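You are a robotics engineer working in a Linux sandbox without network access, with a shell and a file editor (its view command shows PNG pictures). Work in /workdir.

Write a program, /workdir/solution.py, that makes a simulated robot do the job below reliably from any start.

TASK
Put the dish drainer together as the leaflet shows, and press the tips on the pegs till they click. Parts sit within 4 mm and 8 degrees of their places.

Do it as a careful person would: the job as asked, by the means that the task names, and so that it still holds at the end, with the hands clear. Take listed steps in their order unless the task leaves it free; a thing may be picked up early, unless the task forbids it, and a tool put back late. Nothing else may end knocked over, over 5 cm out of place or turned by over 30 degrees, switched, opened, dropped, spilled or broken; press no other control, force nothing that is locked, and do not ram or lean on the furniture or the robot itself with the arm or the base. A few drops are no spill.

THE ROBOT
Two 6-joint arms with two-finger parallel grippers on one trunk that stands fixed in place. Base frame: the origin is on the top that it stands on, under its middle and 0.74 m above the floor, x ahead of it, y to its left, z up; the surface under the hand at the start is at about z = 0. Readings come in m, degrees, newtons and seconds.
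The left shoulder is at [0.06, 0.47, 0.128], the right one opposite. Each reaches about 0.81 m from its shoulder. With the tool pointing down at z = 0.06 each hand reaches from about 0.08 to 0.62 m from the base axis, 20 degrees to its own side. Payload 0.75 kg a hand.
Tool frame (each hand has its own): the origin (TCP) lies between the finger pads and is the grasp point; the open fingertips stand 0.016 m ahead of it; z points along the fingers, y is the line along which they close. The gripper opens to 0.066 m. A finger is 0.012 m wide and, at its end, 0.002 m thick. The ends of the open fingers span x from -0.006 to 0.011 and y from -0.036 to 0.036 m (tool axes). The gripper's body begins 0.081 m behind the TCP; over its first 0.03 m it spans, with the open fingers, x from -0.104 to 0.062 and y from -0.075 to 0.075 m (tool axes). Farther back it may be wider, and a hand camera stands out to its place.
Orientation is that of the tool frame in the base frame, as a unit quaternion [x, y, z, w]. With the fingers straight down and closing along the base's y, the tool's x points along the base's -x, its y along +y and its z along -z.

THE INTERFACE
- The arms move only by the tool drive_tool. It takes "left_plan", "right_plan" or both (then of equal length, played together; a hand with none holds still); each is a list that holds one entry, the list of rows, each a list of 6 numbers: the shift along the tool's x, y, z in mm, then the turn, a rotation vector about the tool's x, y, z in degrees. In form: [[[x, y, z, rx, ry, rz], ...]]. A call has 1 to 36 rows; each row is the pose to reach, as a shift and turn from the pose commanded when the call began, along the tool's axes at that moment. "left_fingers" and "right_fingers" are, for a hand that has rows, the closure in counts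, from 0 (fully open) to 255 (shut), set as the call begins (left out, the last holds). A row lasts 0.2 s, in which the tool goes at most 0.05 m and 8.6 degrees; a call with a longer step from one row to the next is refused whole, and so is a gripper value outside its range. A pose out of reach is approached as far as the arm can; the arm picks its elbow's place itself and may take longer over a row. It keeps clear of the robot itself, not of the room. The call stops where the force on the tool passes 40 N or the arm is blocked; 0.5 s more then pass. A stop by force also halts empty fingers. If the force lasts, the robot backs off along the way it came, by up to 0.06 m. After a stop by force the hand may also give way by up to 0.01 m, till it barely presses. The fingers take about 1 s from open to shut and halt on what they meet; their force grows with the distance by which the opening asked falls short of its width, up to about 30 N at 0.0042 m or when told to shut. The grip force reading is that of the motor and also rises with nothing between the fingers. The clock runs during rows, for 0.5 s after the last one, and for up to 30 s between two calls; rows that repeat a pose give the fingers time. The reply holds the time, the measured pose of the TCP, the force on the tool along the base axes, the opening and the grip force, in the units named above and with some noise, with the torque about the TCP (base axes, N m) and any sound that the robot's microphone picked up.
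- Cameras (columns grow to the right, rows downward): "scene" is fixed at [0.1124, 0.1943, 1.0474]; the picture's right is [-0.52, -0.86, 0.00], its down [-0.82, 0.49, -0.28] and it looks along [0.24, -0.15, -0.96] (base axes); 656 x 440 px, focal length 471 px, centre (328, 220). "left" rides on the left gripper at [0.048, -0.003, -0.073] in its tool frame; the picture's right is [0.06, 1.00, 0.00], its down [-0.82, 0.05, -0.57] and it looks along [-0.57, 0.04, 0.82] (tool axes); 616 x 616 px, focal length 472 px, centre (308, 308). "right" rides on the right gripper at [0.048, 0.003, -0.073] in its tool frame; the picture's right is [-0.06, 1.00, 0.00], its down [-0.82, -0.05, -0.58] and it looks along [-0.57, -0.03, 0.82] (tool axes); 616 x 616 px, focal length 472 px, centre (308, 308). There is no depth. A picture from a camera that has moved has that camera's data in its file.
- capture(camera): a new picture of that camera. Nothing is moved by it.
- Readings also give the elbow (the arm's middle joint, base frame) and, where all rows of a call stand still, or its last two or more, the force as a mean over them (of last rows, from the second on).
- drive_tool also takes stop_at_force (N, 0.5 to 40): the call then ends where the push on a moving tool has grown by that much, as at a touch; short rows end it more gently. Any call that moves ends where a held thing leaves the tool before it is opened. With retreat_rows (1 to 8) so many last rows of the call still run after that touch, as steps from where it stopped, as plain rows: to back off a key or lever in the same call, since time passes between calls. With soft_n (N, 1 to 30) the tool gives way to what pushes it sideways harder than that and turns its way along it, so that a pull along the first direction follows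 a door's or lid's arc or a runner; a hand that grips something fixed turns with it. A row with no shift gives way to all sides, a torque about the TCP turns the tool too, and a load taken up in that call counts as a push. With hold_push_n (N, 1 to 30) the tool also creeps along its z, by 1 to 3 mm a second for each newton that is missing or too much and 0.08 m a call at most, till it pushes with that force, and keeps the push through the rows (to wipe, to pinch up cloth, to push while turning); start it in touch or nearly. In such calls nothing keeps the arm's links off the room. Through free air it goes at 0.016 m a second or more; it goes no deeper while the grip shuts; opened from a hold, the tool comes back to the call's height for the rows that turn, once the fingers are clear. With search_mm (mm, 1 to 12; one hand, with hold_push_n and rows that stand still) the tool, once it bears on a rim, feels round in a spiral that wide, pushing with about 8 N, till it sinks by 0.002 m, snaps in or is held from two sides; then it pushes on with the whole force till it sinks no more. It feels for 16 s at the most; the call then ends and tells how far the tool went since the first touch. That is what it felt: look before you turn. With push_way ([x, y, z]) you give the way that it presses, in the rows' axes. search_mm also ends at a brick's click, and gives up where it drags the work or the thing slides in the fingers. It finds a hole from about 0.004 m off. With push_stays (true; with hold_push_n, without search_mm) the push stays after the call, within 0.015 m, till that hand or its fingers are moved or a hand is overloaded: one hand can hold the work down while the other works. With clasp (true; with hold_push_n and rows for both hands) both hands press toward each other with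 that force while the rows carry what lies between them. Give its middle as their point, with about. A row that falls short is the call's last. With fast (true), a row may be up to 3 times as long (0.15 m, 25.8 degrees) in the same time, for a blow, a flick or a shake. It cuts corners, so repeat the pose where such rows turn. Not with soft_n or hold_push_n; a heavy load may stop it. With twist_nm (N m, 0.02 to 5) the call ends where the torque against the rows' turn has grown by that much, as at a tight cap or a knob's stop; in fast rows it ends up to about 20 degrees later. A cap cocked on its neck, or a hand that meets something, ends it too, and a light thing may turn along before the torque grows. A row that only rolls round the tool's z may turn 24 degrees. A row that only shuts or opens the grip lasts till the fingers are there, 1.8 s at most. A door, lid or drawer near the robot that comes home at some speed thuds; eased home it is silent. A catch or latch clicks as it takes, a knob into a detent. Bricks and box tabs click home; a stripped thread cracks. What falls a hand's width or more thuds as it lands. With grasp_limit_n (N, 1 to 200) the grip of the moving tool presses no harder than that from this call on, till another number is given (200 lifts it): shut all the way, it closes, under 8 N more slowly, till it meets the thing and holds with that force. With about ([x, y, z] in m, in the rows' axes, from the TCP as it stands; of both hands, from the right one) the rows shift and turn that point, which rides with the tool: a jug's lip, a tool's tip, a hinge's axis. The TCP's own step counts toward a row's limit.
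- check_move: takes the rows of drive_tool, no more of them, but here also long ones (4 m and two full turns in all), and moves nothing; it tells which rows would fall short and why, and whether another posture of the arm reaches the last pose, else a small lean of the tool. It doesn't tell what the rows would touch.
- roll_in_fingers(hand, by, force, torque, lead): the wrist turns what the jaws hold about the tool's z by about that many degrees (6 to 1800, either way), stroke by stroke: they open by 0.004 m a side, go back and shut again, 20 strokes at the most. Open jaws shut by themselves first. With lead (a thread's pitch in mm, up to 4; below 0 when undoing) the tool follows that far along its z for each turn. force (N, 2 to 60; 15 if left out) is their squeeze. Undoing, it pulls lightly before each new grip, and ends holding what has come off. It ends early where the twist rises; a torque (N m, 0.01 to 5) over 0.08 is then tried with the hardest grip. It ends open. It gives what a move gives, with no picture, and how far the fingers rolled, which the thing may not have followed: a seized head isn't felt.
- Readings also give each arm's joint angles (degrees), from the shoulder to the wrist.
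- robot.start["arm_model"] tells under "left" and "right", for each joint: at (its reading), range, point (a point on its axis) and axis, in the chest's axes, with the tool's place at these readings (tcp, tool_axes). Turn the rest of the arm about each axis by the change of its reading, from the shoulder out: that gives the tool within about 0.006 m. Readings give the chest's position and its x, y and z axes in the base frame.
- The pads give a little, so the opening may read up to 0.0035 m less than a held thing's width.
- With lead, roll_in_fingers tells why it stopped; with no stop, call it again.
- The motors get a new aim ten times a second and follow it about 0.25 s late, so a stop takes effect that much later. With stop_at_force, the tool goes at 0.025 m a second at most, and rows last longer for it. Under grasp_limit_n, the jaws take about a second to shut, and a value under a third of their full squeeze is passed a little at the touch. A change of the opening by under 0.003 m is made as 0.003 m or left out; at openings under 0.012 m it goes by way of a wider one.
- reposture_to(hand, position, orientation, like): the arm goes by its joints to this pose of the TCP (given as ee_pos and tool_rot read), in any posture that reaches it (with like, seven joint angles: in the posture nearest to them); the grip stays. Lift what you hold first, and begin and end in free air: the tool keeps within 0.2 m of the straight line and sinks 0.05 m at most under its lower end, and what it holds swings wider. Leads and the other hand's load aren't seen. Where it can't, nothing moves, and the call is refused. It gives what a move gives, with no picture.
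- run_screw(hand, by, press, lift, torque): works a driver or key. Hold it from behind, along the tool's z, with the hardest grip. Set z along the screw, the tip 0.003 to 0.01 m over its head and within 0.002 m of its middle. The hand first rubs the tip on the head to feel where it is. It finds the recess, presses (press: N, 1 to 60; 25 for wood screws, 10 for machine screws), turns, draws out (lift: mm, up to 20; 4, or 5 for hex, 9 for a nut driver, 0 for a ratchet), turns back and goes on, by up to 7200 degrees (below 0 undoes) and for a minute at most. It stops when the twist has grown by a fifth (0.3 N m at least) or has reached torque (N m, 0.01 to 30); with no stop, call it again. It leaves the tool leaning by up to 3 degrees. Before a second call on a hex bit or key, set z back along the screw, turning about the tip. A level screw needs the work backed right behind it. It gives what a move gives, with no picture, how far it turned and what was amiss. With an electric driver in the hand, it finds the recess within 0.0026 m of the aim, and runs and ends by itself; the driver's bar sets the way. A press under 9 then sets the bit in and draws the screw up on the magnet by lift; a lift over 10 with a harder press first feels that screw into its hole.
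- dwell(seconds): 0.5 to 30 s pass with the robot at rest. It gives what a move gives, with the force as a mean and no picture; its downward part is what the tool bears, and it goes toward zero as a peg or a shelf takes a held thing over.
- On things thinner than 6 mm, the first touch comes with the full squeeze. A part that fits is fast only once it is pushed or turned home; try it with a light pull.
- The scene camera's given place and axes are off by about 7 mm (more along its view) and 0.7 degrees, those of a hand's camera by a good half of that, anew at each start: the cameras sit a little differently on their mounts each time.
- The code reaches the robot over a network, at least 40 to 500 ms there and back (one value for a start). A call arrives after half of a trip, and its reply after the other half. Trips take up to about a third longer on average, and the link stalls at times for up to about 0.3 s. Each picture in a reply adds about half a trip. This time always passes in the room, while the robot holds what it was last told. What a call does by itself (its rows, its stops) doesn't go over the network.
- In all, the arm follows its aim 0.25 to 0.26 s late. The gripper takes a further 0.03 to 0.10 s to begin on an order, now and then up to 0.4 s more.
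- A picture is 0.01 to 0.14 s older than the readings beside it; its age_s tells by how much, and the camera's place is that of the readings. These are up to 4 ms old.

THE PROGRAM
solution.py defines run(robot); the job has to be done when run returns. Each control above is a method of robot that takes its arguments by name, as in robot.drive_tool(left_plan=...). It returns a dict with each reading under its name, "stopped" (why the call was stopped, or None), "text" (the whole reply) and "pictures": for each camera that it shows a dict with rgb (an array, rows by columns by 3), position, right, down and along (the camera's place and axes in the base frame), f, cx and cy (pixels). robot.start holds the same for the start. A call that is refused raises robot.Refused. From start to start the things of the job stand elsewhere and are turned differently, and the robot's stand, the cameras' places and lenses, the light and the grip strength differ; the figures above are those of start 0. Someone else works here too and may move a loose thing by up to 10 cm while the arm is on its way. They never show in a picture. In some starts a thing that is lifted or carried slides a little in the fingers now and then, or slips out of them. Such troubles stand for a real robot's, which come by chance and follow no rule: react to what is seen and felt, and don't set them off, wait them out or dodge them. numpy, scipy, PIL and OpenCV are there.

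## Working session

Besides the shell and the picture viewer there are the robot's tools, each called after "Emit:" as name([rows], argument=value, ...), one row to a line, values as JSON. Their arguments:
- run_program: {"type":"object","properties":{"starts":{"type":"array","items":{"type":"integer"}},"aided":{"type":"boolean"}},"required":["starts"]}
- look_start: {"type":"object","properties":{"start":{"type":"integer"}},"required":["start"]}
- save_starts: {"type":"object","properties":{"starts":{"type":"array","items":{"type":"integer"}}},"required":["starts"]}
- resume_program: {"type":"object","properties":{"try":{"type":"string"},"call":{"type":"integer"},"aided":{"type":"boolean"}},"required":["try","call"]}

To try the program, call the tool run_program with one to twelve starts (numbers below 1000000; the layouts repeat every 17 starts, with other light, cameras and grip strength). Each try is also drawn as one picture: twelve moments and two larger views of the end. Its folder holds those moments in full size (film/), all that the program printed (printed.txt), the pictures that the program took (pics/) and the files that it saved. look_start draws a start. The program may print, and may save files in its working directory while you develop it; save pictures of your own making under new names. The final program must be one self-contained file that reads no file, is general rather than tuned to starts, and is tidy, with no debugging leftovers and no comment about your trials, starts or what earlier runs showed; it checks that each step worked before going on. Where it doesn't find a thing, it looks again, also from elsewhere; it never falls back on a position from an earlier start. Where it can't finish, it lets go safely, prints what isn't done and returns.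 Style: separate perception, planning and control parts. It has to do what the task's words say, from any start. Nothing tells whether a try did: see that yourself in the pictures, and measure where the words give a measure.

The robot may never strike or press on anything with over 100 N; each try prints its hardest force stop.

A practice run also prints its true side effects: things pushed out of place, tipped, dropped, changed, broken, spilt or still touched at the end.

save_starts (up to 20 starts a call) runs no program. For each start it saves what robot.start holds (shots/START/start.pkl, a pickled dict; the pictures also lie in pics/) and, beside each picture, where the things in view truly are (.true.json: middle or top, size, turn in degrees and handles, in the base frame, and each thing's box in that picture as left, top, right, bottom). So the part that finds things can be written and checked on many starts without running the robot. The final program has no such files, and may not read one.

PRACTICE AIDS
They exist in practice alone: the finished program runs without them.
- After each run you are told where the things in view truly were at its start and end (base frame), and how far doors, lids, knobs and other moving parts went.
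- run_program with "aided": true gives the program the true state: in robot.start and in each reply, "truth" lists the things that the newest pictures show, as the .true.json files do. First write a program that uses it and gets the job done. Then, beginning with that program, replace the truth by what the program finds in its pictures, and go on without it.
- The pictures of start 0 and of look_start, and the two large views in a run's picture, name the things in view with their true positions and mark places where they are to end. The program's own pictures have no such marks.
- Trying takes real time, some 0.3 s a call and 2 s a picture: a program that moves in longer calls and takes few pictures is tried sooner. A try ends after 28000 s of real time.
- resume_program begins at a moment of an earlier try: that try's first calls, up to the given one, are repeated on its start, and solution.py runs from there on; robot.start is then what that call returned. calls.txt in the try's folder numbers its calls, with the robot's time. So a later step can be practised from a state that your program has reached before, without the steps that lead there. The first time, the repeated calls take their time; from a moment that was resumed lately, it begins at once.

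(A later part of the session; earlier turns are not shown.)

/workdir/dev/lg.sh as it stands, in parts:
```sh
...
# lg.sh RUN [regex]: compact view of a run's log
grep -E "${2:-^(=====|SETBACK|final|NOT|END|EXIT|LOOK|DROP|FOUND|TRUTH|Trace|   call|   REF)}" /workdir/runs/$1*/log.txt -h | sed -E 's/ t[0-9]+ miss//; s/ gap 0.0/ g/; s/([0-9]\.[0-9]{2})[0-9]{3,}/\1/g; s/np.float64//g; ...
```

```bash
cd /workdir && awk '/^SETBACK 159/,/^FOUND/' runs/028_start1/log.txt | sed -E 's/([0-9]\.[0-9]{2})[0-9]{3,}/\1/g; s/np.float64//g; s/  +/ /g' | cut -c1-170 | grep -v " base score\| holder score"; awk '/^SETBACK 152/,/^FOUND/' runs/028_start2/log.txt | sed -E 's/([0-9]\.[0-9]{2})[0-9]{3,}/\1/g; s/np.float64//g; s/  +/ /g' | cut -c1-170 | grep -v " base score\| holder score"
```

```text
SETBACK 159 the hoop 4 has left the fingers
 pic 53 scene leaflet score 0.46 seen 3300 share 1.00 strain 10.4 [2.51 4.97 6.44] [ 0.31 0.14 -0.28]
 pic 53 scene cup score 0.61 seen 198 share 1.00 strain 1.9 [-0.63 -1.91 0.94] [ 0.07 -0.03 0.01]
 pic 53 scene tip score 0.48 seen 42 share 1.00 strain 0.4 [1.24 0.32 0.18] [-0.01 -0.03 0.03]
 pic 53 scene tip score 0.53 seen 45 share 1.00 strain 0.3 [0.64 0.03 0.02] [-0. -0.01 0.02]
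 pic 53 scene tip score 0.49 seen 48 share 1.00 strain 0.3 [ 0.95 -0.02 0.17] [-0.01 -0.02 0.01]
 pic 54 left low hoop score 0.05 seen 543 share 0.78 strain 0.0 [-0.02 -0. 0. ] [-0.21 -0.26 0.23]
 pic 54 left low hoop score 0.05 seen 548 share 0.79 strain 0.1 [-0.03 -0.05 -0. ] [-0.46 -0.43 0.25]
 pic 55 left low hoop score 0.22 seen 435 share 0.79 strain 1.9 [ 0.27 0.2 -1.3 ] [-0.1 -3.21 0.15]
 pic 55 left low hoop score 0.22 seen 441 share 0.82 strain 1.7 [ 0.52 0.35 -0.9 ] [ 0.05 -3.53 0.22]
 check hoop 4 [0.0, 0.0]
 pic 56 left low hoop score 0.10 seen 408 share 0.84 strain 0.2 [0.09 0.04 0.47] [-0.6 -0.45 -0.12]
 pic 56 left low hoop score 0.10 seen 410 share 0.85 strain 0.2 [0.11 0. 0.42] [-0.77 -0.47 -0.13]
 pic 57 right low hoop score 0.09 seen 455 share 0.80 strain 3.2 [-0.18 0.1 -1.34] [-0.42 4.31 -1.54]
 pic 57 right low hoop score 0.10 seen 460 share 0.81 strain 2.5 [-0.33 0.17 -1.58] [ 0.21 4.52 -1.49]
 check hoop 4 [0.0, 0.0]
 search 58 scene low hoop 90 0.51/1.00(150,159,25|-78,90) 0.48/0.85(117,47,28|158,90) 0.47/1.00(159,163,24|-59,90)
 search 58 scene low hoop 12 0.86/0.97(288,-47,55|71,10) 0.84/1.00(178,-8,55|71,11) 0.84/1.00(215,-21,55|71,10)
 search 58 scene low hoop 38 0.84/1.00(546,-523,26|88,35) 0.84/1.00(605,-523,28|88,35) 0.84/1.00(520,-523,26|88,35)
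 search 58 scene low hoop 64 0.62/1.00(589,-548,23|84,70) 0.55/1.00(503,-549,18|85,67) 0.53/1.00(145,159,40|156,62)
 search 58 scene low hoop 116 0.58/0.93(111,42,41|69,117) 0.50/1.00(146,159,37|-22,117) 0.46/0.64(507,-511,15|92,117)
 search 58 scene low hoop 142 0.79/1.00(571,-518,33|89,146) 0.79/1.00(636,-524,27|89,146) 0.77/1.00(605,-518,35|89,146)
 search 58 scene low hoop 168 0.62/1.00(90,73,60|-20,172) 0.58/1.00(260,-36,58|71,170) 0.57/1.00(124,164,57|-21,168)
 search 59 right low hoop 90 0.52/0.94(327,-40,36|72,90) 0.49/0.99(319,-44,33|-52,89) 0.33/0.86(267,-18,28|-145,96)
 search 59 right low hoop 12 0.79/1.00(282,-72,43|-109,27) 0.72/1.00(262,-64,41|-109,26) 0.65/1.00(294,-77,42|-110,25)
 search 59 right low hoop 38 0.79/0.90(253,-51,27|-109,29) 0.76/0.91(277,-61,30|-109,30) 0.74/0.90(298,-68,29|-109,29)
 search 59 right low hoop 64 0.54/0.91(324,-44,39|-81,85) 0.50/1.00(308,-57,46|-93,68) 0.50/1.00(311,-54,42|-92,70)
 search 59 right low hoop 116 0.49/1.00(315,-46,42|93,94) 0.47/1.00(316,-48,48|114,103) 0.18/0.82(275,-80,21|-111,116)
 search 59 right low hoop 142 0.53/0.75(294,-74,40|-109,152) 0.39/0.80(262,-62,33|-110,147) 0.29/0.83(251,-59,35|-104,147)
 search 59 right low hoop 168 0.59/0.79(242,-54,38|-109,151) 0.56/0.50(265,-61,35|-109,153) 0.53/0.51(284,-67,35|-109,153)
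 pic 59 right low hoop score 0.80 seen 423 share 0.98 strain 1.0 [ 0.01 -2.2 9.69] [-1. -0.12 -0.02]
 check hoop 4 [0.80]
 search 60 right low hoop 90 0.32/0.86(293,-26,35|36,94) 0.05/0.70(295,-89,6|176,91) 0.03/0.57(221,-60,5|102,88)
 search 60 right low hoop 12 0.83/0.94(223,-36,33|-109,11) 0.80/1.00(243,-42,28|-109,11) 0.80/1.00(266,-50,27|-109,11)
 search 60 right low hoop 38 0.57/0.87(227,-28,34|-111,27) 0.47/0.95(245,-34,42|-111,31) 0.45/1.00(275,-45,42|-110,29)
 search 60 right low hoop 64 0.32/0.97(280,-31,37|-111,58) 0.31/1.00(244,-16,42|-102,66) 0.30/1.00(262,-21,39|-111,67)
 search 60 right low hoop 116 0.30/0.86(280,-17,29|-59,114) 0.25/1.00(256,-18,51|77,120) 0.11/0.80(265,-76,16|-106,115)
 search 60 right low hoop 142 0.52/0.92(260,-56,54|-110,163) 0.28/1.00(252,-24,50|72,145) 0.07/0.70(217,-48,32|-113,142)
 search 60 right low hoop 168 0.64/0.55(275,-54,35|-109,169) 0.59/0.51(228,-38,35|-109,168) 0.44/0.94(279,-55,62|71,180)
 pic 60 right low hoop score 0.83 seen 366 share 0.92 strain 6.7 [ 0.02 -6.8 -6.48] [ 0.47 -0.04 0.01]
 check hoop 4 [0.83]
 search 61 right low hoop 90 0.38/1.00(192,-3,44|103,92) 0.28/0.90(243,-9,29|-155,100) 0.28/0.92(222,-7,26|-96,82)
 search 61 right low hoop 12 0.74/1.00(199,-39,39|-109,25) 0.72/1.00(179,-30,37|-109,25) 0.72/1.00(251,-56,37|-109,25)
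 search 61 right low hoop 38 0.73/0.94(251,-47,23|-109,27) 0.73/0.94(235,-43,25|-109,27) 0.72/0.94(196,-30,26|-109,27)
 search 61 right low hoop 64 0.38/1.00(191,-19,55|-119,67) 0.34/1.00(197,-22,53|-114,62) 0.34/1.00(231,-26,48|-96,73)
 search 61 right low hoop 116 0.30/1.00(196,-2,47|97,105) 0.27/1.00(195,-3,47|71,112) 0.14/0.85(249,-71,21|-113,114)
 search 61 right low hoop 142 0.57/0.88(184,-36,46|-109,153) 0.56/0.78(219,-47,44|-109,155) 0.56/0.75(238,-54,43|-109,155)
 search 61 right low hoop 168 0.57/0.79(249,-56,41|-109,152) 0.56/0.81(183,-34,42|-110,152) 0.49/0.61(221,-44,36|-109,155)
 pic 61 right low hoop score 0.73 seen 442 share 1.00 strain 6.9 [-0.33 20.48 14.52] [ 1.07 1.11 -0.14]
 check hoop 4 [0.73]
FOUND [('hoop 4', array([216., -51., 51.]), 26)]
SETBACK 152 the hoop 4 has left the fingers
 pic 55 scene leaflet score 0.46 seen 3359 share 1.00 strain 5.2 [ 2.92 -0.3 3.24] [ 0.53 0.08 -0.41]
 pic 55 scene cup score 0.44 seen 390 share 1.00 strain 1.7 [ 0.71 -0.59 -0.62] [-0.04 -0.05 0.23]
 pic 55 scene tip score 0.58 seen 48 share 1.00 strain 0.5 [-0.87 -1.11 0.25] [-0.04 0.01 -0.02]
 pic 55 scene tip score 0.56 seen 48 share 1.00 strain 0.3 [-0.45 -0.74 0.23] [-0.03 0.01 -0.01]
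 pic 56 left low hoop score 0.26 seen 459 share 0.80 strain 3.3 [ 0.54 0.21 -3.85] [ 0.36 -3.09 0.67]
 pic 56 left low hoop score 0.26 seen 457 share 0.79 strain 2.7 [ 0.81 0.25 -3.11] [ 0.55 -3.62 0.66]
 pic 57 left low hoop score 0.03 seen 571 share 0.76 strain 0.0 [ 0.01 0.01 -0. ] [-0.06 0.05 0.15]
 pic 57 left low hoop score 0.03 seen 571 share 0.76 strain 0.0 [ 0.01 0.01 -0. ] [-0.05 0.05 0.18]
 check hoop 4 [0.0, 0.0]
 pic 58 left low hoop score 0.13 seen 381 share 0.86 strain 2.2 [ 0.01 -0.07 -1.17] [ 0.48 -3.69 -0.05]
 pic 58 left low hoop score 0.14 seen 384 share 0.93 strain 6.5 [ 0.75 0. -3.4 ] [ 1.59 -7.03 -0.08]
 pic 59 right low hoop score 0.06 seen 369 share 0.80 strain 1.4 [ 0.54 -0.13 -0.94] [ 0.86 -2.49 0.14]
 pic 59 right low hoop score 0.07 seen 387 share 0.85 strain 1.1 [ 0.9 -0.27 -0.47] [ 0.25 -3.08 0.18]
 check hoop 4 [0.0, 0.0]
 search 60 scene low hoop 90 0.61/1.00(352,124,27|-85,90) 0.60/0.91(380,33,22|-123,93) 0.58/1.00(405,-561,2|23,89)
 search 60 scene low hoop 12 0.88/0.66(254,-22,56|100,14) 0.85/1.00(274,-17,60|101,14) 0.85/1.00(352,-3,58|101,15)
 search 60 scene low hoop 38 0.88/1.00(709,-511,33|89,36) 0.86/1.00(442,-510,29|89,36) 0.86/1.00(475,-510,29|88,36)
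 search 60 scene low hoop 64 0.64/1.00(411,-536,18|86,65) 0.61/0.73(733,-543,12|85,63) 0.57/1.00(483,-536,19|91,65)
 search 60 scene low hoop 116 0.57/1.00(383,38,37|-160,117) 0.53/0.98(371,18,36|97,119) 0.48/0.75(411,-498,21|86,118)
 search 60 scene low hoop 142 0.80/1.00(682,-511,31|89,144) 0.79/1.00(494,-510,29|90,144) 0.79/1.00(656,-511,30|89,144)
 search 60 scene low hoop 168 0.75/0.91(260,-22,56|101,165) 0.67/1.00(370,-2,54|101,165) 0.50/1.00(403,-523,32|92,168)
 search 61 right low hoop 90 0.32/1.00(748,-496,4|15,91) 0.21/1.00(714,-496,5|16,91) 0.21/1.00(721,-489,-1|90,90)
 search 61 right low hoop 12 0.73/1.00(669,-522,54|89,12) 0.71/1.00(705,-522,47|90,10) 0.71/1.00(689,-522,55|89,12)
 search 61 right low hoop 38 0.43/1.00(695,-532,44|87,27) 0.39/1.00(672,-537,41|86,34) 0.26/1.00(725,-545,27|88,47)
 search 61 right low hoop 64 0.32/1.00(741,-487,21|30,72) 0.32/1.00(740,-557,14|87,75) 0.32/1.00(680,-553,11|88,63)
 search 61 right low hoop 116 0.31/1.00(735,-496,17|43,104) 0.24/1.00(733,-500,18|79,119) 0.21/0.90(677,-501,14|90,120)
 search 61 right low hoop 142 0.31/0.97(722,-548,31|-76,140) 0.31/1.00(706,-522,36|90,159) 0.27/1.00(673,-549,26|-84,140)
 search 61 right low hoop 168 0.66/1.00(667,-523,32|89,170) 0.65/1.00(694,-522,38|89,170) 0.64/1.00(707,-523,34|90,163)
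 pic 61 right low hoop score 0.77 seen 508 share 1.00 strain 5.2 [ 2.1 8.38 18.24] [-0.47 -2.14 -0.04]
 check hoop 4 [0.76]
 search 62 right low hoop 90 0.25/1.00(637,-560,0|-60,95) 0.13/1.00(667,-501,4|-102,89) 0.12/1.00(685,-494,3|127,89)
 search 62 right low hoop 12 0.72/1.00(696,-535,43|-90,7) 0.71/1.00(652,-535,50|-91,8) 0.69/1.00(676,-535,48|-90,8)
 search 62 right low hoop 38 0.33/1.00(692,-556,42|81,35) 0.32/1.00(693,-525,28|-90,23) 0.32/1.00(679,-555,45|81,33)
 search 62 right low hoop 64 0.17/1.00(643,-506,23|-97,65) 0.16/1.00(613,-506,23|-83,66) 0.15/1.00(666,-507,21|-94,66)
 search 62 right low hoop 116 0.26/1.00(699,-557,17|-68,119) 0.24/1.00(678,-562,14|-72,116) 0.21/0.97(636,-560,22|-92,122)
 search 62 right low hoop 142 0.22/1.00(690,-553,30|-80,140) 0.21/1.00(614,-550,31|-84,143) 0.21/1.00(630,-553,35|-91,142)
 search 62 right low hoop 168 0.41/1.00(686,-537,42|-90,170) 0.40/1.00(645,-534,44|-90,169) 0.40/1.00(667,-535,44|-90,169)
 pic 62 right low hoop score 0.72 seen 410 share 1.00 strain 12.9 [ -0.53 -13.36 18.37] [-0.84 0.15 0.08]
 check hoop 4 [0.71]
 search 63 right low hoop 90 0.33/1.00(653,-561,1|174,90) 0.31/1.00(672,-569,-11|-180,91) 0.30/1.00(724,-568,2|154,94)
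 search 63 right low hoop 12 0.77/1.00(645,-520,55|89,13) 0.73/1.00(702,-521,53|89,13) 0.73/1.00(711,-523,38|90,13)
 search 63 right low hoop 38 0.41/1.00(652,-534,49|89,35) 0.36/1.00(677,-538,41|88,39) 0.35/1.00(721,-536,43|84,37)
 search 63 right low hoop 64 0.37/1.00(722,-552,32|67,76) 0.37/1.00(643,-553,24|88,76) 0.31/1.00(679,-557,18|91,65)
 search 63 right low hoop 116 0.30/1.00(639,-556,21|-93,113) 0.28/1.00(674,-557,15|-79,117) 0.24/1.00(661,-567,11|-13,124)
 search 63 right low hoop 142 0.48/1.00(669,-517,45|89,164) 0.47/1.00(645,-516,40|90,161) 0.43/1.00(688,-517,45|89,164)
 search 63 right low hoop 168 0.69/1.00(638,-526,32|89,164) 0.64/1.00(675,-522,31|89,168) 0.51/1.00(714,-527,28|89,160)
 pic 63 right low hoop score 0.80 seen 460 share 1.00 strain 9.1 [-0.52 6.17 23.29] [0.37 0.04 0.05]
 check hoop 4 [0.79]
FOUND [('hoop 4', array([ 639., -515., 77.]), 13)]
```

```bash
cd /workdir && ls && cat build.sh && wc -l src/*.py dev/*.py && ls tries 2>/dev/null | tail -5
```

```text
__pycache__
build.sh
dev
old
pics
runs
shots
solution.py
src
start0
v
#!/bin/bash
# build.sh [extra dev files]: concatenates src into solution.py
cd /workdir; cat src/*.py "$@" > solution.py; python -m py_compile solution.py && wc -l solution.py
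   115 src/a1_geometry.py
    70 src/a2_linkage.py
   343 src/b_shapes.py
   237 src/c_vision.py
   100 src/d_belief.py
   260 src/e_world.py
   147 src/f_search.py
   182 src/g_planner.py
   217 src/h_grasps.py
   159 src/i_arm.py
   259 src/j_scout.py
   330 src/k_handle.py
   118 src/l_job.py
    20 dev/a1.py
    20 dev/a2.py
    37 dev/a3.py
    13 dev/a4.py
   201 dev/c1.py
    37 dev/c2.py
    30 dev/c3.py
    61 dev/c4.py
   116 dev/c5.py
    38 dev/drops.py
    37 dev/e1.py
    73 dev/e2.py
    27 dev/e3.py
    17 dev/e4.py
    18 dev/e5.py
     1 dev/e6.py
     6 dev/ed.py
    20 dev/f1.py
     9 dev/g1.py
     6 dev/g2.py
    15 dev/g3.py
    11 dev/g4.py
    13 dev/g5.py
    94 dev/harness.py
    25 dev/k1.py
    13 dev/k2.py
    12 dev/k3.py
    19 dev/kin.py
    40 dev/lib.py
    13 dev/m1.py
    12 dev/m10.py
    41 dev/m11.py
    21 dev/m12.py
    15 dev/m13.py
    10 dev/m14.py
    30 dev/m2.py
    18 dev/m3.py
    17 dev/m4.py
     9 dev/m5.py
    22 dev/m6.py
    13 dev/m7.py
    13 dev/m8.py
    28 dev/m9.py
   122 dev/meas.py
    16 dev/mont.py
    20 dev/n1.py
    13 dev/n2.py
    17 dev/n3.py
    15 dev/p1.py
    14 dev/p2.py
    23 dev/p3.py
    17 dev/p4.py
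    19 dev/p5.py
    10 dev/p6.py
    27 dev/p7.py
    35 dev/p8.py
     1 dev/pd.py
    18 dev/q1.py
     8 dev/q2.py
    13 dev/r1.py
    12 dev/r2.py
     9 dev/r3.py
    15 dev/r4.py
    20 dev/s1.py
    26 dev/see.py
    85 dev/shapes0.py
    22 dev/sl.py
    14 dev/st.py
    11 dev/t1.py
    12 dev/t10.py
    13 dev/t11.py
    10 dev/t2.py
    23 dev/t3.py
     9 dev/t4.py
    32 dev/t5.py
    21 dev/t6.py
    14 dev/t7.py
    21 dev/t8.py
    22 dev/t9.py
    28 dev/u.py
    13 dev/x0.py
    32 dev/xlib.py
  4680 total
```

```bash
cd /workdir && cat src/a1_geometry.py src/a2_linkage.py src/b_shapes.py
```

```text
import copy
from functools import lru_cache

import numpy as np
import cv2
from scipy.spatial.transform import Rotation

MM = 0.001
UP = np.array([0.0, 0.0, 1.0])


class Failed(Exception):
    """A step didn't work out; the message says what was seen or felt."""


class Missing(Failed):
    """A thing isn't where it was thought to be."""

    def __init__(self, name):
        super().__init__(f"the {name} isn't where it was")
        self.name = name


# ======================================================================================
# Geometry: poses are 4 x 4 matrices; small motions are (shift, rotation vector).
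# ======================================================================================

def pose(position=(0, 0, 0), rotation=None):
    T = np.eye(4)
    T[:3, 3] = position
    if rotation is not None:
        T[:3, :3] = rotation
    return T


def turn(vector):
    return cv2.Rodrigues(np.asarray(vector, float))[0]


def turn_vector(R):
    return Rotation.from_matrix(R[..., :3, :3]).as_rotvec()


def from_axes(axes):
    return Rotation.from_matrix(np.array(axes, float).T).as_matrix()


def spin(axis, degrees):
    return pose(rotation=turn(np.eye(3)['xyz'.index(axis)] * np.radians(degrees)))


def upright(x, y, yaw=0.0, z=0.0):
    return pose((x, y, z)) @ spin('z', yaw)


def yaw_of(T):
    return np.degrees(np.arctan2(T[1, 0], T[0, 0]))


def lean_of(T):
    return np.degrees(np.arccos(np.clip(T[2, 2], -1, 1)))


def inverse(T):
    return pose(-T[:3, :3].T @ T[:3, 3], T[:3, :3].T)


def apply(T, points):
    return np.asarray(points) @ T[:3, :3].T + T[:3, 3]


def motion(step):
    return pose(step[:3], turn(step[3:]))


def step_of(T):
    return np.r_[T[:3, 3], turn_vector(T)]


def cross_matrix(v):
    return np.array([[0, -v[2], v[1]], [v[2], 0, -v[0]], [-v[1], v[0], 0]])


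def adjoint(T):
    """Carries a small motion given in T's own frame into the frame that T is given in."""
    A = np.zeros((6, 6))
    A[:3, :3] = A[3:, 3:] = T[:3, :3]
    A[:3, 3:] = cross_matrix(T[:3, 3]) @ T[:3, :3]
    return A


def unit(v):
    v = np.asarray(v, float)
    return v / np.maximum(np.linalg.norm(v, axis=-1, keepdims=True), 1e-12)


def spread(shift_mm, turn_degrees, pivot=(0, 0, 0)):
    """Covariance of a pose from its standard deviations; the turns are about the pivot."""
    sigma = np.r_[np.broadcast_to(shift_mm, 3) * MM, np.radians(np.broadcast_to(turn_degrees, 3))]
    carry = adjoint(pose(pivot))
    return carry @ np.diag(sigma ** 2) @ carry.T


def flat_spread(shift_mm, turn_degrees):
    """Covariance of a thing that stands on the table."""
    return spread((shift_mm, shift_mm, 0.4), (0.1, 0.1, max(turn_degrees, 0.01)))


def is_near(A, B, distance, degrees):
    return (np.linalg.norm(A[:3, 3] - B[:3, 3]) < distance
            and np.linalg.norm(turn_vector(inverse(A) @ B)) < np.radians(degrees))


def raised(T, height):
    return pose((0, 0, height)) @ T


def about(axis, angles):
    """Turns about one axis (0, 1 or 2) as poses, for an array of angles."""
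    T = np.zeros(np.shape(angles) + (4, 4))
    i, j = (axis + 1) % 3, (axis + 2) % 3
    T[..., axis, axis] = T[..., 3, 3] = 1
    T[..., i, i] = T[..., j, j] = np.cos(angles)
    T[..., j, i] = np.sin(angles)
    T[..., i, j] = -T[..., j, i]
    return T


class Linkage:
    """An arm's kinematics, from the robot's model of it: waist, shoulder, elbow and a ball wrist."""

    AXES = (2, 1, 1, 0, 1, 0)
    FLANGE = spin('y', 90)

    def __init__(self, model, chest):
        at, limits, points, axes = (np.array(model[key], float)[[0, 1, 3, 4, 5, 6]]
                                    for key in ('at', 'range', 'point', 'axis'))
        self.shoulder, elbow, wrist = apply(chest, points[[1, 2, 4]])
        self.first_tool = chest @ pose(model['tcp'], from_axes(model['tool_axes']))
        self.lengths = np.linalg.norm(np.diff([self.shoulder, elbow, wrist, self.first_tool[:3, 3]], axis=0), axis=1)
        self.links = [pose((length, 0, 0)) for length in (0, *self.lengths[:2], 0, self.lengths[2], 0)]
        self.limits = np.tile([-np.pi, np.pi], (6, 1))
        q = min((self.solve(self.first_tool, way) for way in (1, -1)),
                key=lambda q: np.linalg.norm(self.frames(q)[1][:3, 3] - elbow))
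        signs = np.sign((self.jacobian(q)[3:].T * (axes @ chest[:3, :3].T)).sum(1))
        limits = np.sort(q[:, None] + signs[:, None] * np.radians(limits - at[:, None]))
        self.limits = limits - 2 * np.pi * np.round(limits.mean(1, keepdims=True) / (2 * np.pi))

    def frames(self, q):
        """The frame at the far end of each joint's link; x runs along the link."""
        T, frames = pose(self.shoulder), []
        for k, axis in enumerate(self.AXES):
            T = T @ about(axis, q[..., k]) @ self.links[k]
            frames.append(T)
        return frames

    def tool(self, q):
        return self.frames(q)[-1] @ self.FLANGE

    def jacobian(self, q):
        """The tool's shift and turn along the base's axes for a turn of each joint."""
        frames = self.frames(q)
        axes = np.array([T[:3, axis] for T, axis in zip(frames, self.AXES)])
        pivots = np.array([self.shoulder] + [T[:3, 3] for T in frames[:-1]])
        return np.vstack([np.cross(axes, frames[-1][:3, 3] - pivots).T, axes.T])

    def solve(self, T, elbow_way=1):
        """The joint angles, elbow up, for one tool pose or many; too far a pose gives a straight arm."""
        upper, fore, hand = self.lengths
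        w = T[..., :3, 3] - hand * T[..., :3, 2] - self.shoulder
        bend = elbow_way * np.arccos(np.clip(((w ** 2).sum(-1) - upper ** 2 - fore ** 2) / (2 * upper * fore), -1, 1))
        waist = np.arctan2(w[..., 1], w[..., 0])
        lift = (-np.arctan2(w[..., 2], np.hypot(w[..., 0], w[..., 1]))
                - np.arctan2(fore * np.sin(bend), upper + fore * np.cos(bend)))
        R = np.swapaxes(about(2, waist) @ about(1, lift + bend), -1, -2) @ T @ self.FLANGE.T
        q = np.stack([waist, lift, bend, np.arctan2(R[..., 1, 0], -R[..., 2, 0]),
                      np.arccos(np.clip(R[..., 0, 0], -1, 1)), np.arctan2(R[..., 0, 1], R[..., 0, 2])], -1)
        middle = self.limits.mean(1)
        return (q - middle + np.pi) % (2 * np.pi) - np.pi + middle

    def room(self, q):
        """How many degrees the arm is from a joint's end, a straight elbow or wrist, or a wrist over the shoulder."""
        ends = np.minimum(q - self.limits[:, 0], self.limits[:, 1] - q).min(-1)
        ahead = np.cos(q[..., 1]) + np.cos(q[..., 1] + q[..., 2])
        return np.min([np.degrees(angle) - least for angle, least in ((ends, 2), (q[..., 2], 16), (q[..., 4], 12), (ahead, 11))], 0)


# ======================================================================================
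# Shapes: the parts as lofted surfaces (sizes in mm), with their edges and what they hide.
# ======================================================================================

# How a surface differs from what lies behind it: a direction in RGB for faces that look up,
# one for walls, and the weight of a plain step in brightness of either sign.
GREY = np.ones(3) / 3
TEAL_HUE = np.array([-0.9, 0.5, 0.4])
WOOD_HUE = np.array([0.7, 0.0, -0.7])
LOOKS = {
    'plain': (0 * GREY, 0 * GREY, 1.0),
    'dark': (-0.8 * GREY, -0.8 * GREY, 0.2),
    'boss': (0.7 * GREY, -0.7 * GREY, 0.3),
    'teal': (TEAL_HUE, TEAL_HUE, 0.1),
    'wood': (WOOD_HUE, WOOD_HUE, 0.5),
}


def circle(radius, z, centre=(0, 0), n=28):
    a = np.linspace(0, 2 * np.pi, n, endpoint=False)
    return np.c_[centre[0] + radius * np.cos(a), centre[1] + radius * np.sin(a), np.full(n, z)]


def rounded(length, width, radius, z, centre=(0, 0), n=7):
    corners = []
    for k, (sx, sy) in enumerate(((1, 1), (-1, 1), (-1, -1), (1, -1))):
        a = (k + (np.linspace(0, 1, n) if n > 1 else np.array([0.5]))) * np.pi / 2
        corners.append(np.c_[centre[0] + sx * (length / 2 - radius) + radius * np.cos(a),
                             centre[1] + sy * (width / 2 - radius) + radius * np.sin(a), np.full(n, z)])
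    return np.vstack(corners)


class Loft:
    """A surface through closed rings that run anticlockwise about the way from one ring to the next."""

    def __init__(self, rings, look='plain', pitch=2.0):
        V = np.array(rings, float) * MM
        W = np.roll(V, -1, 1)
        quads = np.stack([V[:-1], W[:-1], W[1:], V[1:]], 2)
        normals = unit(np.cross(quads[:, :, 2] - quads[:, :, 0], quads[:, :, 3] - quads[:, :, 1]))
        self.vertices, self.quads, self.normals = V.reshape(-1, 3), quads.reshape(-1, 4, 3), normals.reshape(-1, 3)
        start = np.vstack([V[1:-1].reshape(-1, 3), V[:-1].reshape(-1, 3)])
        way = np.vstack([W[1:-1].reshape(-1, 3), V[1:].reshape(-1, 3)]) - start
        left = np.vstack([normals[1:].reshape(-1, 3), np.roll(normals, 1, 1).reshape(-1, 3)])
        right = np.vstack([normals[:-1].reshape(-1, 3), self.normals])
        length = np.linalg.norm(way, axis=1)
        count = np.where(length > 1e-4, np.maximum(1, np.round(length / (pitch * MM))), 0).astype(int)
        i = np.repeat(np.arange(len(way)), count)
        share = (np.arange(len(i)) - np.repeat(np.cumsum(count) - count, count) + 0.5) / count[i]
        self.points, self.tangents = start[i] + share[:, None] * way[i], unit(way[i])
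        self.left, self.right, self.span = left[i], right[i], length[i] / count[i]
        self.sharp = (self.left * self.right).sum(1) < np.cos(np.radians(25))
        self.convex = (np.cross(self.left, self.right) * self.tangents).sum(1) > 0
        self.top_hue, self.wall_hue, self.unsigned = (np.repeat([v], len(i), 0) for v in LOOKS[look])

    def hides(self, M, Q):
        """Which of the points Q lie behind this surface, posed by M; all in a camera's frame."""
        V = apply(M, self.vertices)
        near = np.full(len(Q), V[:, 2].max() > 0.005)
        if V[:, 2].min() > 0.005:
            rays, bounds = Q[:, :2] / Q[:, 2:], V[:, :2] / V[:, 2:]
            near &= ((rays >= bounds.min(0)) & (rays <= bounds.max(0))).all(1)
        if near.any():
            C, n = apply(M, self.quads), self.normals @ M[:3, :3].T
            depth = (C[:, 0] * n).sum(1)
            C, n, depth = C[depth < -1e-9], n[depth < -1e-9], depth[depth < -1e-9]
            q = Q[near] - 1.2 * MM * unit(Q[near])
            hit = q @ n.T < depth
            for k in range(4):
                hit &= q @ np.cross(C[:, k], C[:, (k + 1) % 4]).T <= 1e-15
            near[near] = hit.any(1)
        return near


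class Shape:
    def __init__(self, *lofts):
        self.lofts = lofts
        for name in 'vertices points tangents left right span sharp convex top_hue wall_hue unsigned'.split():
            setattr(self, name, np.concatenate([getattr(loft, name) for loft in lofts]))
        self.middle, self.tint = (self.vertices.min(0) + self.vertices.max(0)) / 2, lofts[0].top_hue[0]
        self.reach = np.linalg.norm(self.vertices - self.middle, axis=1).max()

    def hides(self, M, Q):
        hidden = np.zeros(len(Q), bool)
        for loft in self.lofts:
            hidden |= loft.hides(M, Q)
        return hidden

    def edges(self, M, up):
        """The outline and crease samples that face a camera, how each should look, and its outer side.

        M takes the shape into the camera's frame; up is given in that frame."""
        ray = unit(inverse(M)[:3, 3] - self.points)
        a, b = (ray * self.left).sum(1), (ray * self.right).sum(1)
        outline = (a * b < 0) & self.convex
        i = np.flatnonzero(outline | (self.sharp & (a > 0.06) & (b > 0.06)))
        up = M[:3, :3].T @ up
        lit_left, lit_right, left_shows = self.left[i] @ up, self.right[i] @ up, a[i] > 0
        on_top = np.where(left_shows, lit_left, lit_right) > 0.5
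        outward = np.where(left_shows, 1, -1) * outline[i]
        hue = np.where(on_top[:, None], self.top_hue[i], self.wall_hue[i]) * -outward[:, None]
        shading = np.sign(lit_right - lit_left) * (np.abs(lit_right - lit_left) > 0.25)
        hue = np.where(outline[i, None], hue, 0.65 * shading[:, None] * GREY)
        return i, hue, np.where(outline[i], self.unsigned[i], 1 - 0.65 * np.abs(shading)), outward


def lathe(profile, centre=(0, 0), look='plain', pitch=2.0):
    return Loft([circle(radius, z, centre) for radius, z in profile], look, pitch)


def walls(profile, length, width, radius, centre=(0, 0), look='plain', pitch=2.0):
    """A rounded rectangle drawn through (inset, z) steps; an inset of None closes the face."""
    n = 7 if radius else 1
    return Loft([rounded(0, 0, 0, z, centre, n) if inset is None else
                 rounded(length - 2 * inset, width - 2 * inset, max(radius - inset, 0) if radius else 0, z, centre, n)
                 for inset, z in profile], look, pitch)


HOOP_SOCKETS = [-125.0, -92.0, -59.0, -26.0]
HOOP_HALF_SPAN = 40.0
PEG_SOCKETS = [(30.0, 50.0), (30.0, -50.0), (110.0, -55.0)]
CUP_FRAME = (105.0, 38.0)
FLOOR_Z, SOCKET_Z, FRAME_Z = 14.0, 34.0, 28.0
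HOLDER_Z, HOLDER_SOCKET_Z = 18.0, 42.0
HOLDER_HOOPS = [-60.0, -20.0, 20.0, 60.0]
HOLDER_PEGS = [-75.0, -30.0, 15.0]
HOLDER_DIVIDER = 64.0
TIP_WIDTH, TIP_HEIGHT = 19.6, 21.8


def base_shape():
    rim = [(None, 0), (0.9, 0), (0, 3), (0, 21.3), (1, 22), (4.1, 22), (5, FLOOR_Z), (None, FLOOR_Z)]

    def socket(outer, mouth, bore, centre):
        return lathe([(outer + 0.2, FLOOR_Z), (outer, FLOOR_Z), (outer, SOCKET_Z), (mouth, SOCKET_Z),
                      (bore, SOCKET_Z - 1.6), (bore, FLOOR_Z)], centre, 'boss')
    frame = [(-0.2, FLOOR_Z), (0, FLOOR_Z), (0, FRAME_Z), (2, FRAME_Z), (3.8, FRAME_Z - 2.2), (3.8, FLOOR_Z)]
    return Shape(walls(rim, 310, 200, 20, look='dark', pitch=4),
                 *[socket(7.65, 5.0, 3.43, (x, s * HOOP_HALF_SPAN)) for x in HOOP_SOCKETS for s in (1, -1)],
                 *[socket(9.55, 6.92, 5.35, centre) for centre in PEG_SOCKETS],
                 walls(frame, 61.2, 89.2, 14.6, CUP_FRAME, 'boss'))


def board(length, width):
    return walls([(None, 0), (0, 0), (0, HOLDER_Z), (None, HOLDER_Z)], length, width, 0, look='wood', pitch=3)


def holder_socket(foot, top, mouth, z, centre):
    return lathe([(foot + 0.2, HOLDER_Z), (foot, HOLDER_Z), (top, z), (mouth, z), (mouth - 1, z - 1.6), (mouth - 1, HOLDER_Z)],
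                 centre)


def hoop_holder_shape():
    return Shape(board(170, 120), *[holder_socket(8.2, 7.4, 4.8, HOLDER_SOCKET_Z, (x, s * HOOP_HALF_SPAN))
                                    for x in HOLDER_HOOPS for s in (1, -1)])


def peg_holder_shape():
    cheek = [(-0.2, HOLDER_Z), (0, HOLDER_Z), (0, HOLDER_SOCKET_Z), (None, HOLDER_SOCKET_Z)]
    return Shape(board(190, 80), *[holder_socket(10.3, 9.4, 6.8, 38.4, (x, 0)) for x in HOLDER_PEGS],
                 *[walls(cheek, 50.4, 5.6, 0, (HOLDER_DIVIDER, s * 5.8)) for s in (1, -1)])


def hoop_path(height, radius=3.0, bend=18.7):
    """The wire's middle line as (y, z) with its direction."""
    path = [((HOOP_HALF_SPAN, 0.0), (0, 1))]
    for middle, first in ((HOOP_HALF_SPAN - bend, 0), (bend - HOOP_HALF_SPAN, 90)):
        for a in np.radians(first + np.linspace(0, 90, 8)):
            path.append(((middle + bend * np.cos(a), height - radius - bend + bend * np.sin(a)),
                         (-np.sin(a), np.cos(a))))
    return path + [((-HOOP_HALF_SPAN, 0.0), (0, -1))]


def hoop_shape(height):
    path = hoop_path(height)
    a = np.linspace(0, 2 * np.pi, 16, endpoint=False)[:, None]
    radii = [0] + [3.02] * len(path) + [0]
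    return Shape(Loft([np.array([0, y, z]) + r * (np.cos(a) * [1, 0, 0] + np.sin(a) * [0, dz, -dy])
                       for ((y, z), (dy, dz)), r in zip(path[:1] + path + path[-1:], radii)]))


def peg_shape():
    return Shape(lathe([(0, 0), (5.1, 0), (5.1, 21), (8.1, 21), (7, 108), (4, 108), (4, 117), (3, 118), (0, 118)]))


@lru_cache
def tip_shape(width=TIP_WIDTH):
    """The rubber tip; a grip squashes it along its y to a lesser width."""
    profile = [(0, 10), (4.3, 10), (4.3, 0), (7.5, 0), (9.8, 1.7), (9.8, 17.5), (8, TIP_HEIGHT), (0, TIP_HEIGHT)]
    return Shape(Loft([circle(radius, z) * [1, width / TIP_WIDTH, 1] for radius, z in profile], 'teal', 1.5))


def cup_shape():
    ribs = [walls([(0, 3), (0, 85.5), (None, 85.5)], 4, 3, 0, (sx * 21, sy * 4), pitch=4) for sx in (1, -1) for sy in (1, -1)]
    return Shape(walls([(None, 0), (0, 0), (0, 89), (3, 89), (3, 3), (None, 3)], 52, 80, 10), *ribs)


def divider_shape():
    face = np.vstack([rounded(44.8, 112, 12, 0)[:14], rounded(44.8, 112, 4, 0)[14:]])
    return Shape(Loft([np.c_[k * face[:, 0], np.full(len(face), y), k * face[:, 1] + 56]
                       for k, y in ((0, 2), (1, 2), (1, -2), (0, -2))], 'teal'))


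LEAFLET_FACE = pose((0, -95 * MM, 7 * MM)) @ spin('x', 60)


def leaflet_shape():
    def plate(length, width, centre, low, high):
        steps = [(None, low), (0, low), (0, high), (None, high)]
        rings = [rounded(*((0, 0) if inset is None else (length, width)), 0, z, centre, 1) for inset, z in steps]
        return Loft([apply(LEAFLET_FACE, ring * MM) / MM for ring in rings], pitch=8)
    return Shape(plate(420, 297, (0, 148.5), -4, 0),
                 *[plate(133, 86, (134.2 * i, 50.8 + 87.3 * j), 0, 0.2) for i in (-1, 0, 1) for j in range(3)])


SHAPES = {'leaflet': leaflet_shape(), 'base': base_shape(), 'hoop holder': hoop_holder_shape(), 'peg holder': peg_holder_shape(),
          'tall hoop': hoop_shape(108.3), 'low hoop': hoop_shape(71.2), 'peg': peg_shape(), 'tip': tip_shape(),
          'cup': cup_shape(), 'divider': divider_shape()}



# ======================================================================================
# Bodies: the same things and the robot as prisms and balls, for distances.
# ======================================================================================

class Prism:
    """A box between two corners (mm) whose upright edges may be rounded."""

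    def __init__(self, low, high, radius=0.0, frame=np.eye(4)):
        low, high = np.array(low) * MM, np.array(high) * MM
        self.frame, self.half, self.radius = frame @ pose((low + high) / 2), (high - low) / 2, radius * MM
        self.corners = apply(self.frame, self.half * (2 * np.indices((2, 2, 2)).reshape(3, -1).T - 1))

    def distance(self, points):
        d = np.abs((points - self.frame[:3, 3]) @ self.frame[:3, :3]) - self.half + [self.radius, self.radius, 0]

        def joined(a, b):
            return np.hypot(np.maximum(a, 0), np.maximum(b, 0)) + np.minimum(np.maximum(a, b), 0)
        return joined(joined(d[:, 0], d[:, 1]) - self.radius, d[:, 2])

    def balls(self, least=0.003):
        """Balls (x, y, z, radius) that about fill the box."""
        r = max(self.half.min(), least)
        ticks = [np.linspace(r - h, h - r, int(np.ceil(1.4 * (h - r) / r)) + 1) if h > r else [0.0] for h in self.half]
        centres = apply(self.frame, np.stack(np.meshgrid(*ticks), -1).reshape(-1, 3))
        return np.c_[centres, np.full(len(centres), r * (1.0 if self.radius else 1.2))]

    def loft(self):
        (x, y, z), ends = self.half / MM, ((0, -1), (2, -1), (2, 1), (0, 1))
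        return Loft([apply(self.frame, rounded(k * x, k * y, 0, s * z, n=1) * MM) / MM for k, s in ends], pitch=50)


class Body:
    def __init__(self, *prisms):
        self.prisms = prisms
        corners = np.vstack([prism.corners for prism in prisms])
        self.low, self.high = corners.min(0), corners.max(0)

    def gaps(self, balls, far=0.06):
        """The gap of each ball, given in the body's frame, up to far."""
        gaps = np.full(balls.shape[:-1], far)
        near = (np.maximum(self.low - balls[..., :3], balls[..., :3] - self.high) < balls[..., 3:] + far).all(-1)
        if near.any():
            close = balls[near]
            gaps[near] = np.minimum(np.min([p.distance(close[:, :3]) for p in self.prisms], 0) - close[:, 3], far)
        return gaps

    def balls(self, least=0.003):
        return np.vstack([prism.balls(least) for prism in self.prisms])


def moved(T, balls):
    """Balls carried by one pose or by each of many."""
    centres = balls[..., :3] @ np.swapaxes(T[..., :3, :3], -1, -2) + T[..., None, :3, 3]
    return np.concatenate([centres, np.broadcast_to(balls[..., 3:], centres.shape[:-1] + (1,))], -1)


def block(length, width, low, high, centre=(0, 0), radius=0.0):
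    x, y = centre
    return Prism((x - length / 2, y - width / 2, low), (x + length / 2, y + width / 2, high), radius)


def post(radius, low, high, centre=(0, 0)):
    return block(2 * radius, 2 * radius, low, high, centre, radius)


def fence(length, width, wall, low, high, centre=(0, 0)):
    x, y = centre
    return [block(wall, width, low, high, (x + s * (length - wall) / 2, y)) for s in (1, -1)] + \
           [block(length, wall, low, high, (x, y + s * (width - wall) / 2)) for s in (1, -1)]


def hoop_body(height):
    return Body(block(6, 62, height - 6, height), *[post(3, 0, height - 12, (0, s * HOOP_HALF_SPAN)) for s in (1, -1)],
                *[block(6, 9, height - 13, height - 4, (0, s * 35)) for s in (1, -1)])


BODIES = {
    'leaflet': Body(Prism((-215, -5, -20), (215, 302, 5), frame=LEAFLET_FACE), block(420, 130, 0, 110, (0, 35))),
    'base': Body(block(310, 200, 0, FLOOR_Z, radius=20), *fence(310, 200, 5, 0, 22),
                 *fence(61, 89, 4, FLOOR_Z, FRAME_Z, CUP_FRAME), *[post(9.6, 0, SOCKET_Z, at) for at in PEG_SOCKETS],
                 *[post(7.7, 0, SOCKET_Z, (x, s * HOOP_HALF_SPAN)) for x in HOOP_SOCKETS for s in (1, -1)]),
    'hoop holder': Body(block(170, 120, 0, HOLDER_Z), *[post(8.3, 0, HOLDER_SOCKET_Z, (x, s * HOOP_HALF_SPAN))
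                                                        for x in HOLDER_HOOPS for s in (1, -1)]),
    'peg holder': Body(block(190, 80, 0, HOLDER_Z), block(52, 17, 0, HOLDER_SOCKET_Z, (HOLDER_DIVIDER, 0)),
                       *[post(10.3, 0, HOLDER_SOCKET_Z, (x, 0)) for x in HOLDER_PEGS]),
    'tall hoop': hoop_body(108), 'low hoop': hoop_body(71),
    'peg': Body(post(8, 0, 118)), 'tip': Body(post(10, 0, 22)), 'divider': Body(block(44.5, 4, 0, 112)),
    'cup': Body(*fence(52, 80, 3, 0, 89), block(52, 80, 0, 3)),
}

# The robot: upper arm and forearm in their links' frames, the hand without its fingers in the tool's.
UPPER_ARM = Body(Prism((-300, -42, -32), (30, 42, 72)))
FOREARM = Body(Prism((-320, -38, -32), (20, 38, 32)))
PALM = Body(Prism((-21, -76, -99), (21, 76, -74)), Prism((-38, -36, -180), (24, 36, -98)),
            Prism((38, -9, -96), (58, 9, -76)), Prism((-107, -30, -135), (-58, 30, -96)))
SHOULDER_STAND = Body(post(62, -128, 25), block(260, 200, -128, -106, (-40, 0), 40))
TRUNK = Body(post(55, 0, 90), Prism((-30, -45, 0), (30, 45, 750), 30, pose((0, 0, 0.06)) @ spin('y', -17)))

# Room that the arms keep out of: for good, and until it is known what stands there.
BEYOND_TABLE = Body(Prism((-1000, -1300, 0), (1000, -690, 220)), Prism((-1000, 600, 0), (1000, 1300, 1200)),
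                    Prism((715, -1300, 0), (1300, 1300, 1200)))
UNSEEN_PARTS = Body(Prism((90, -620, 0), (800, 620, 135)))
UNSEEN_LEAFLET = Body(Prism((470, -300, 0), (800, 370, 270)))

# A finger as sections along the tool's z: z, x from, x to, y from and y to, counted from its tip's face.
FINGER = np.array([[15.5, -1, 9.3, 0, 1.6], [-38, -16, 22, 4, 21], [-44, -18, 29, 4.5, 27], [-74, -21, 24, 7, 29]])
PAD_X, FINGERTIP_Z, FULL_GAP = 4.0 * MM, 15.5 * MM, 66 * MM


def finger_rings(gap, side, sections=FINGER):
    return np.array([[(x, side * (gap / 2 / MM + y), z) for x, y in ((x0, y0), (x0, y1), (x1, y1), (x1, y0))[::side]]
                     for z, x0, x1, y0, y1 in sections])


def finger_balls(gap):
    levels = np.array([15.5, 11, 6, 0, -7, -15, -24, -34, -44, -54, -64])
    sections = np.array([np.interp(-levels, -FINGER[:, 0], column) for column in FINGER.T]).T
    rings = np.vstack([finger_rings(gap, side, sections) for side in (1, -1)])
    points = np.concatenate([rings, (rings + rings[:, ::-1])[:, :2] / 2], 1).reshape(-1, 3) * MM
    return np.c_[points, 0.5 * MM + 0.02 * (FINGERTIP_Z - points[:, 2])]
```

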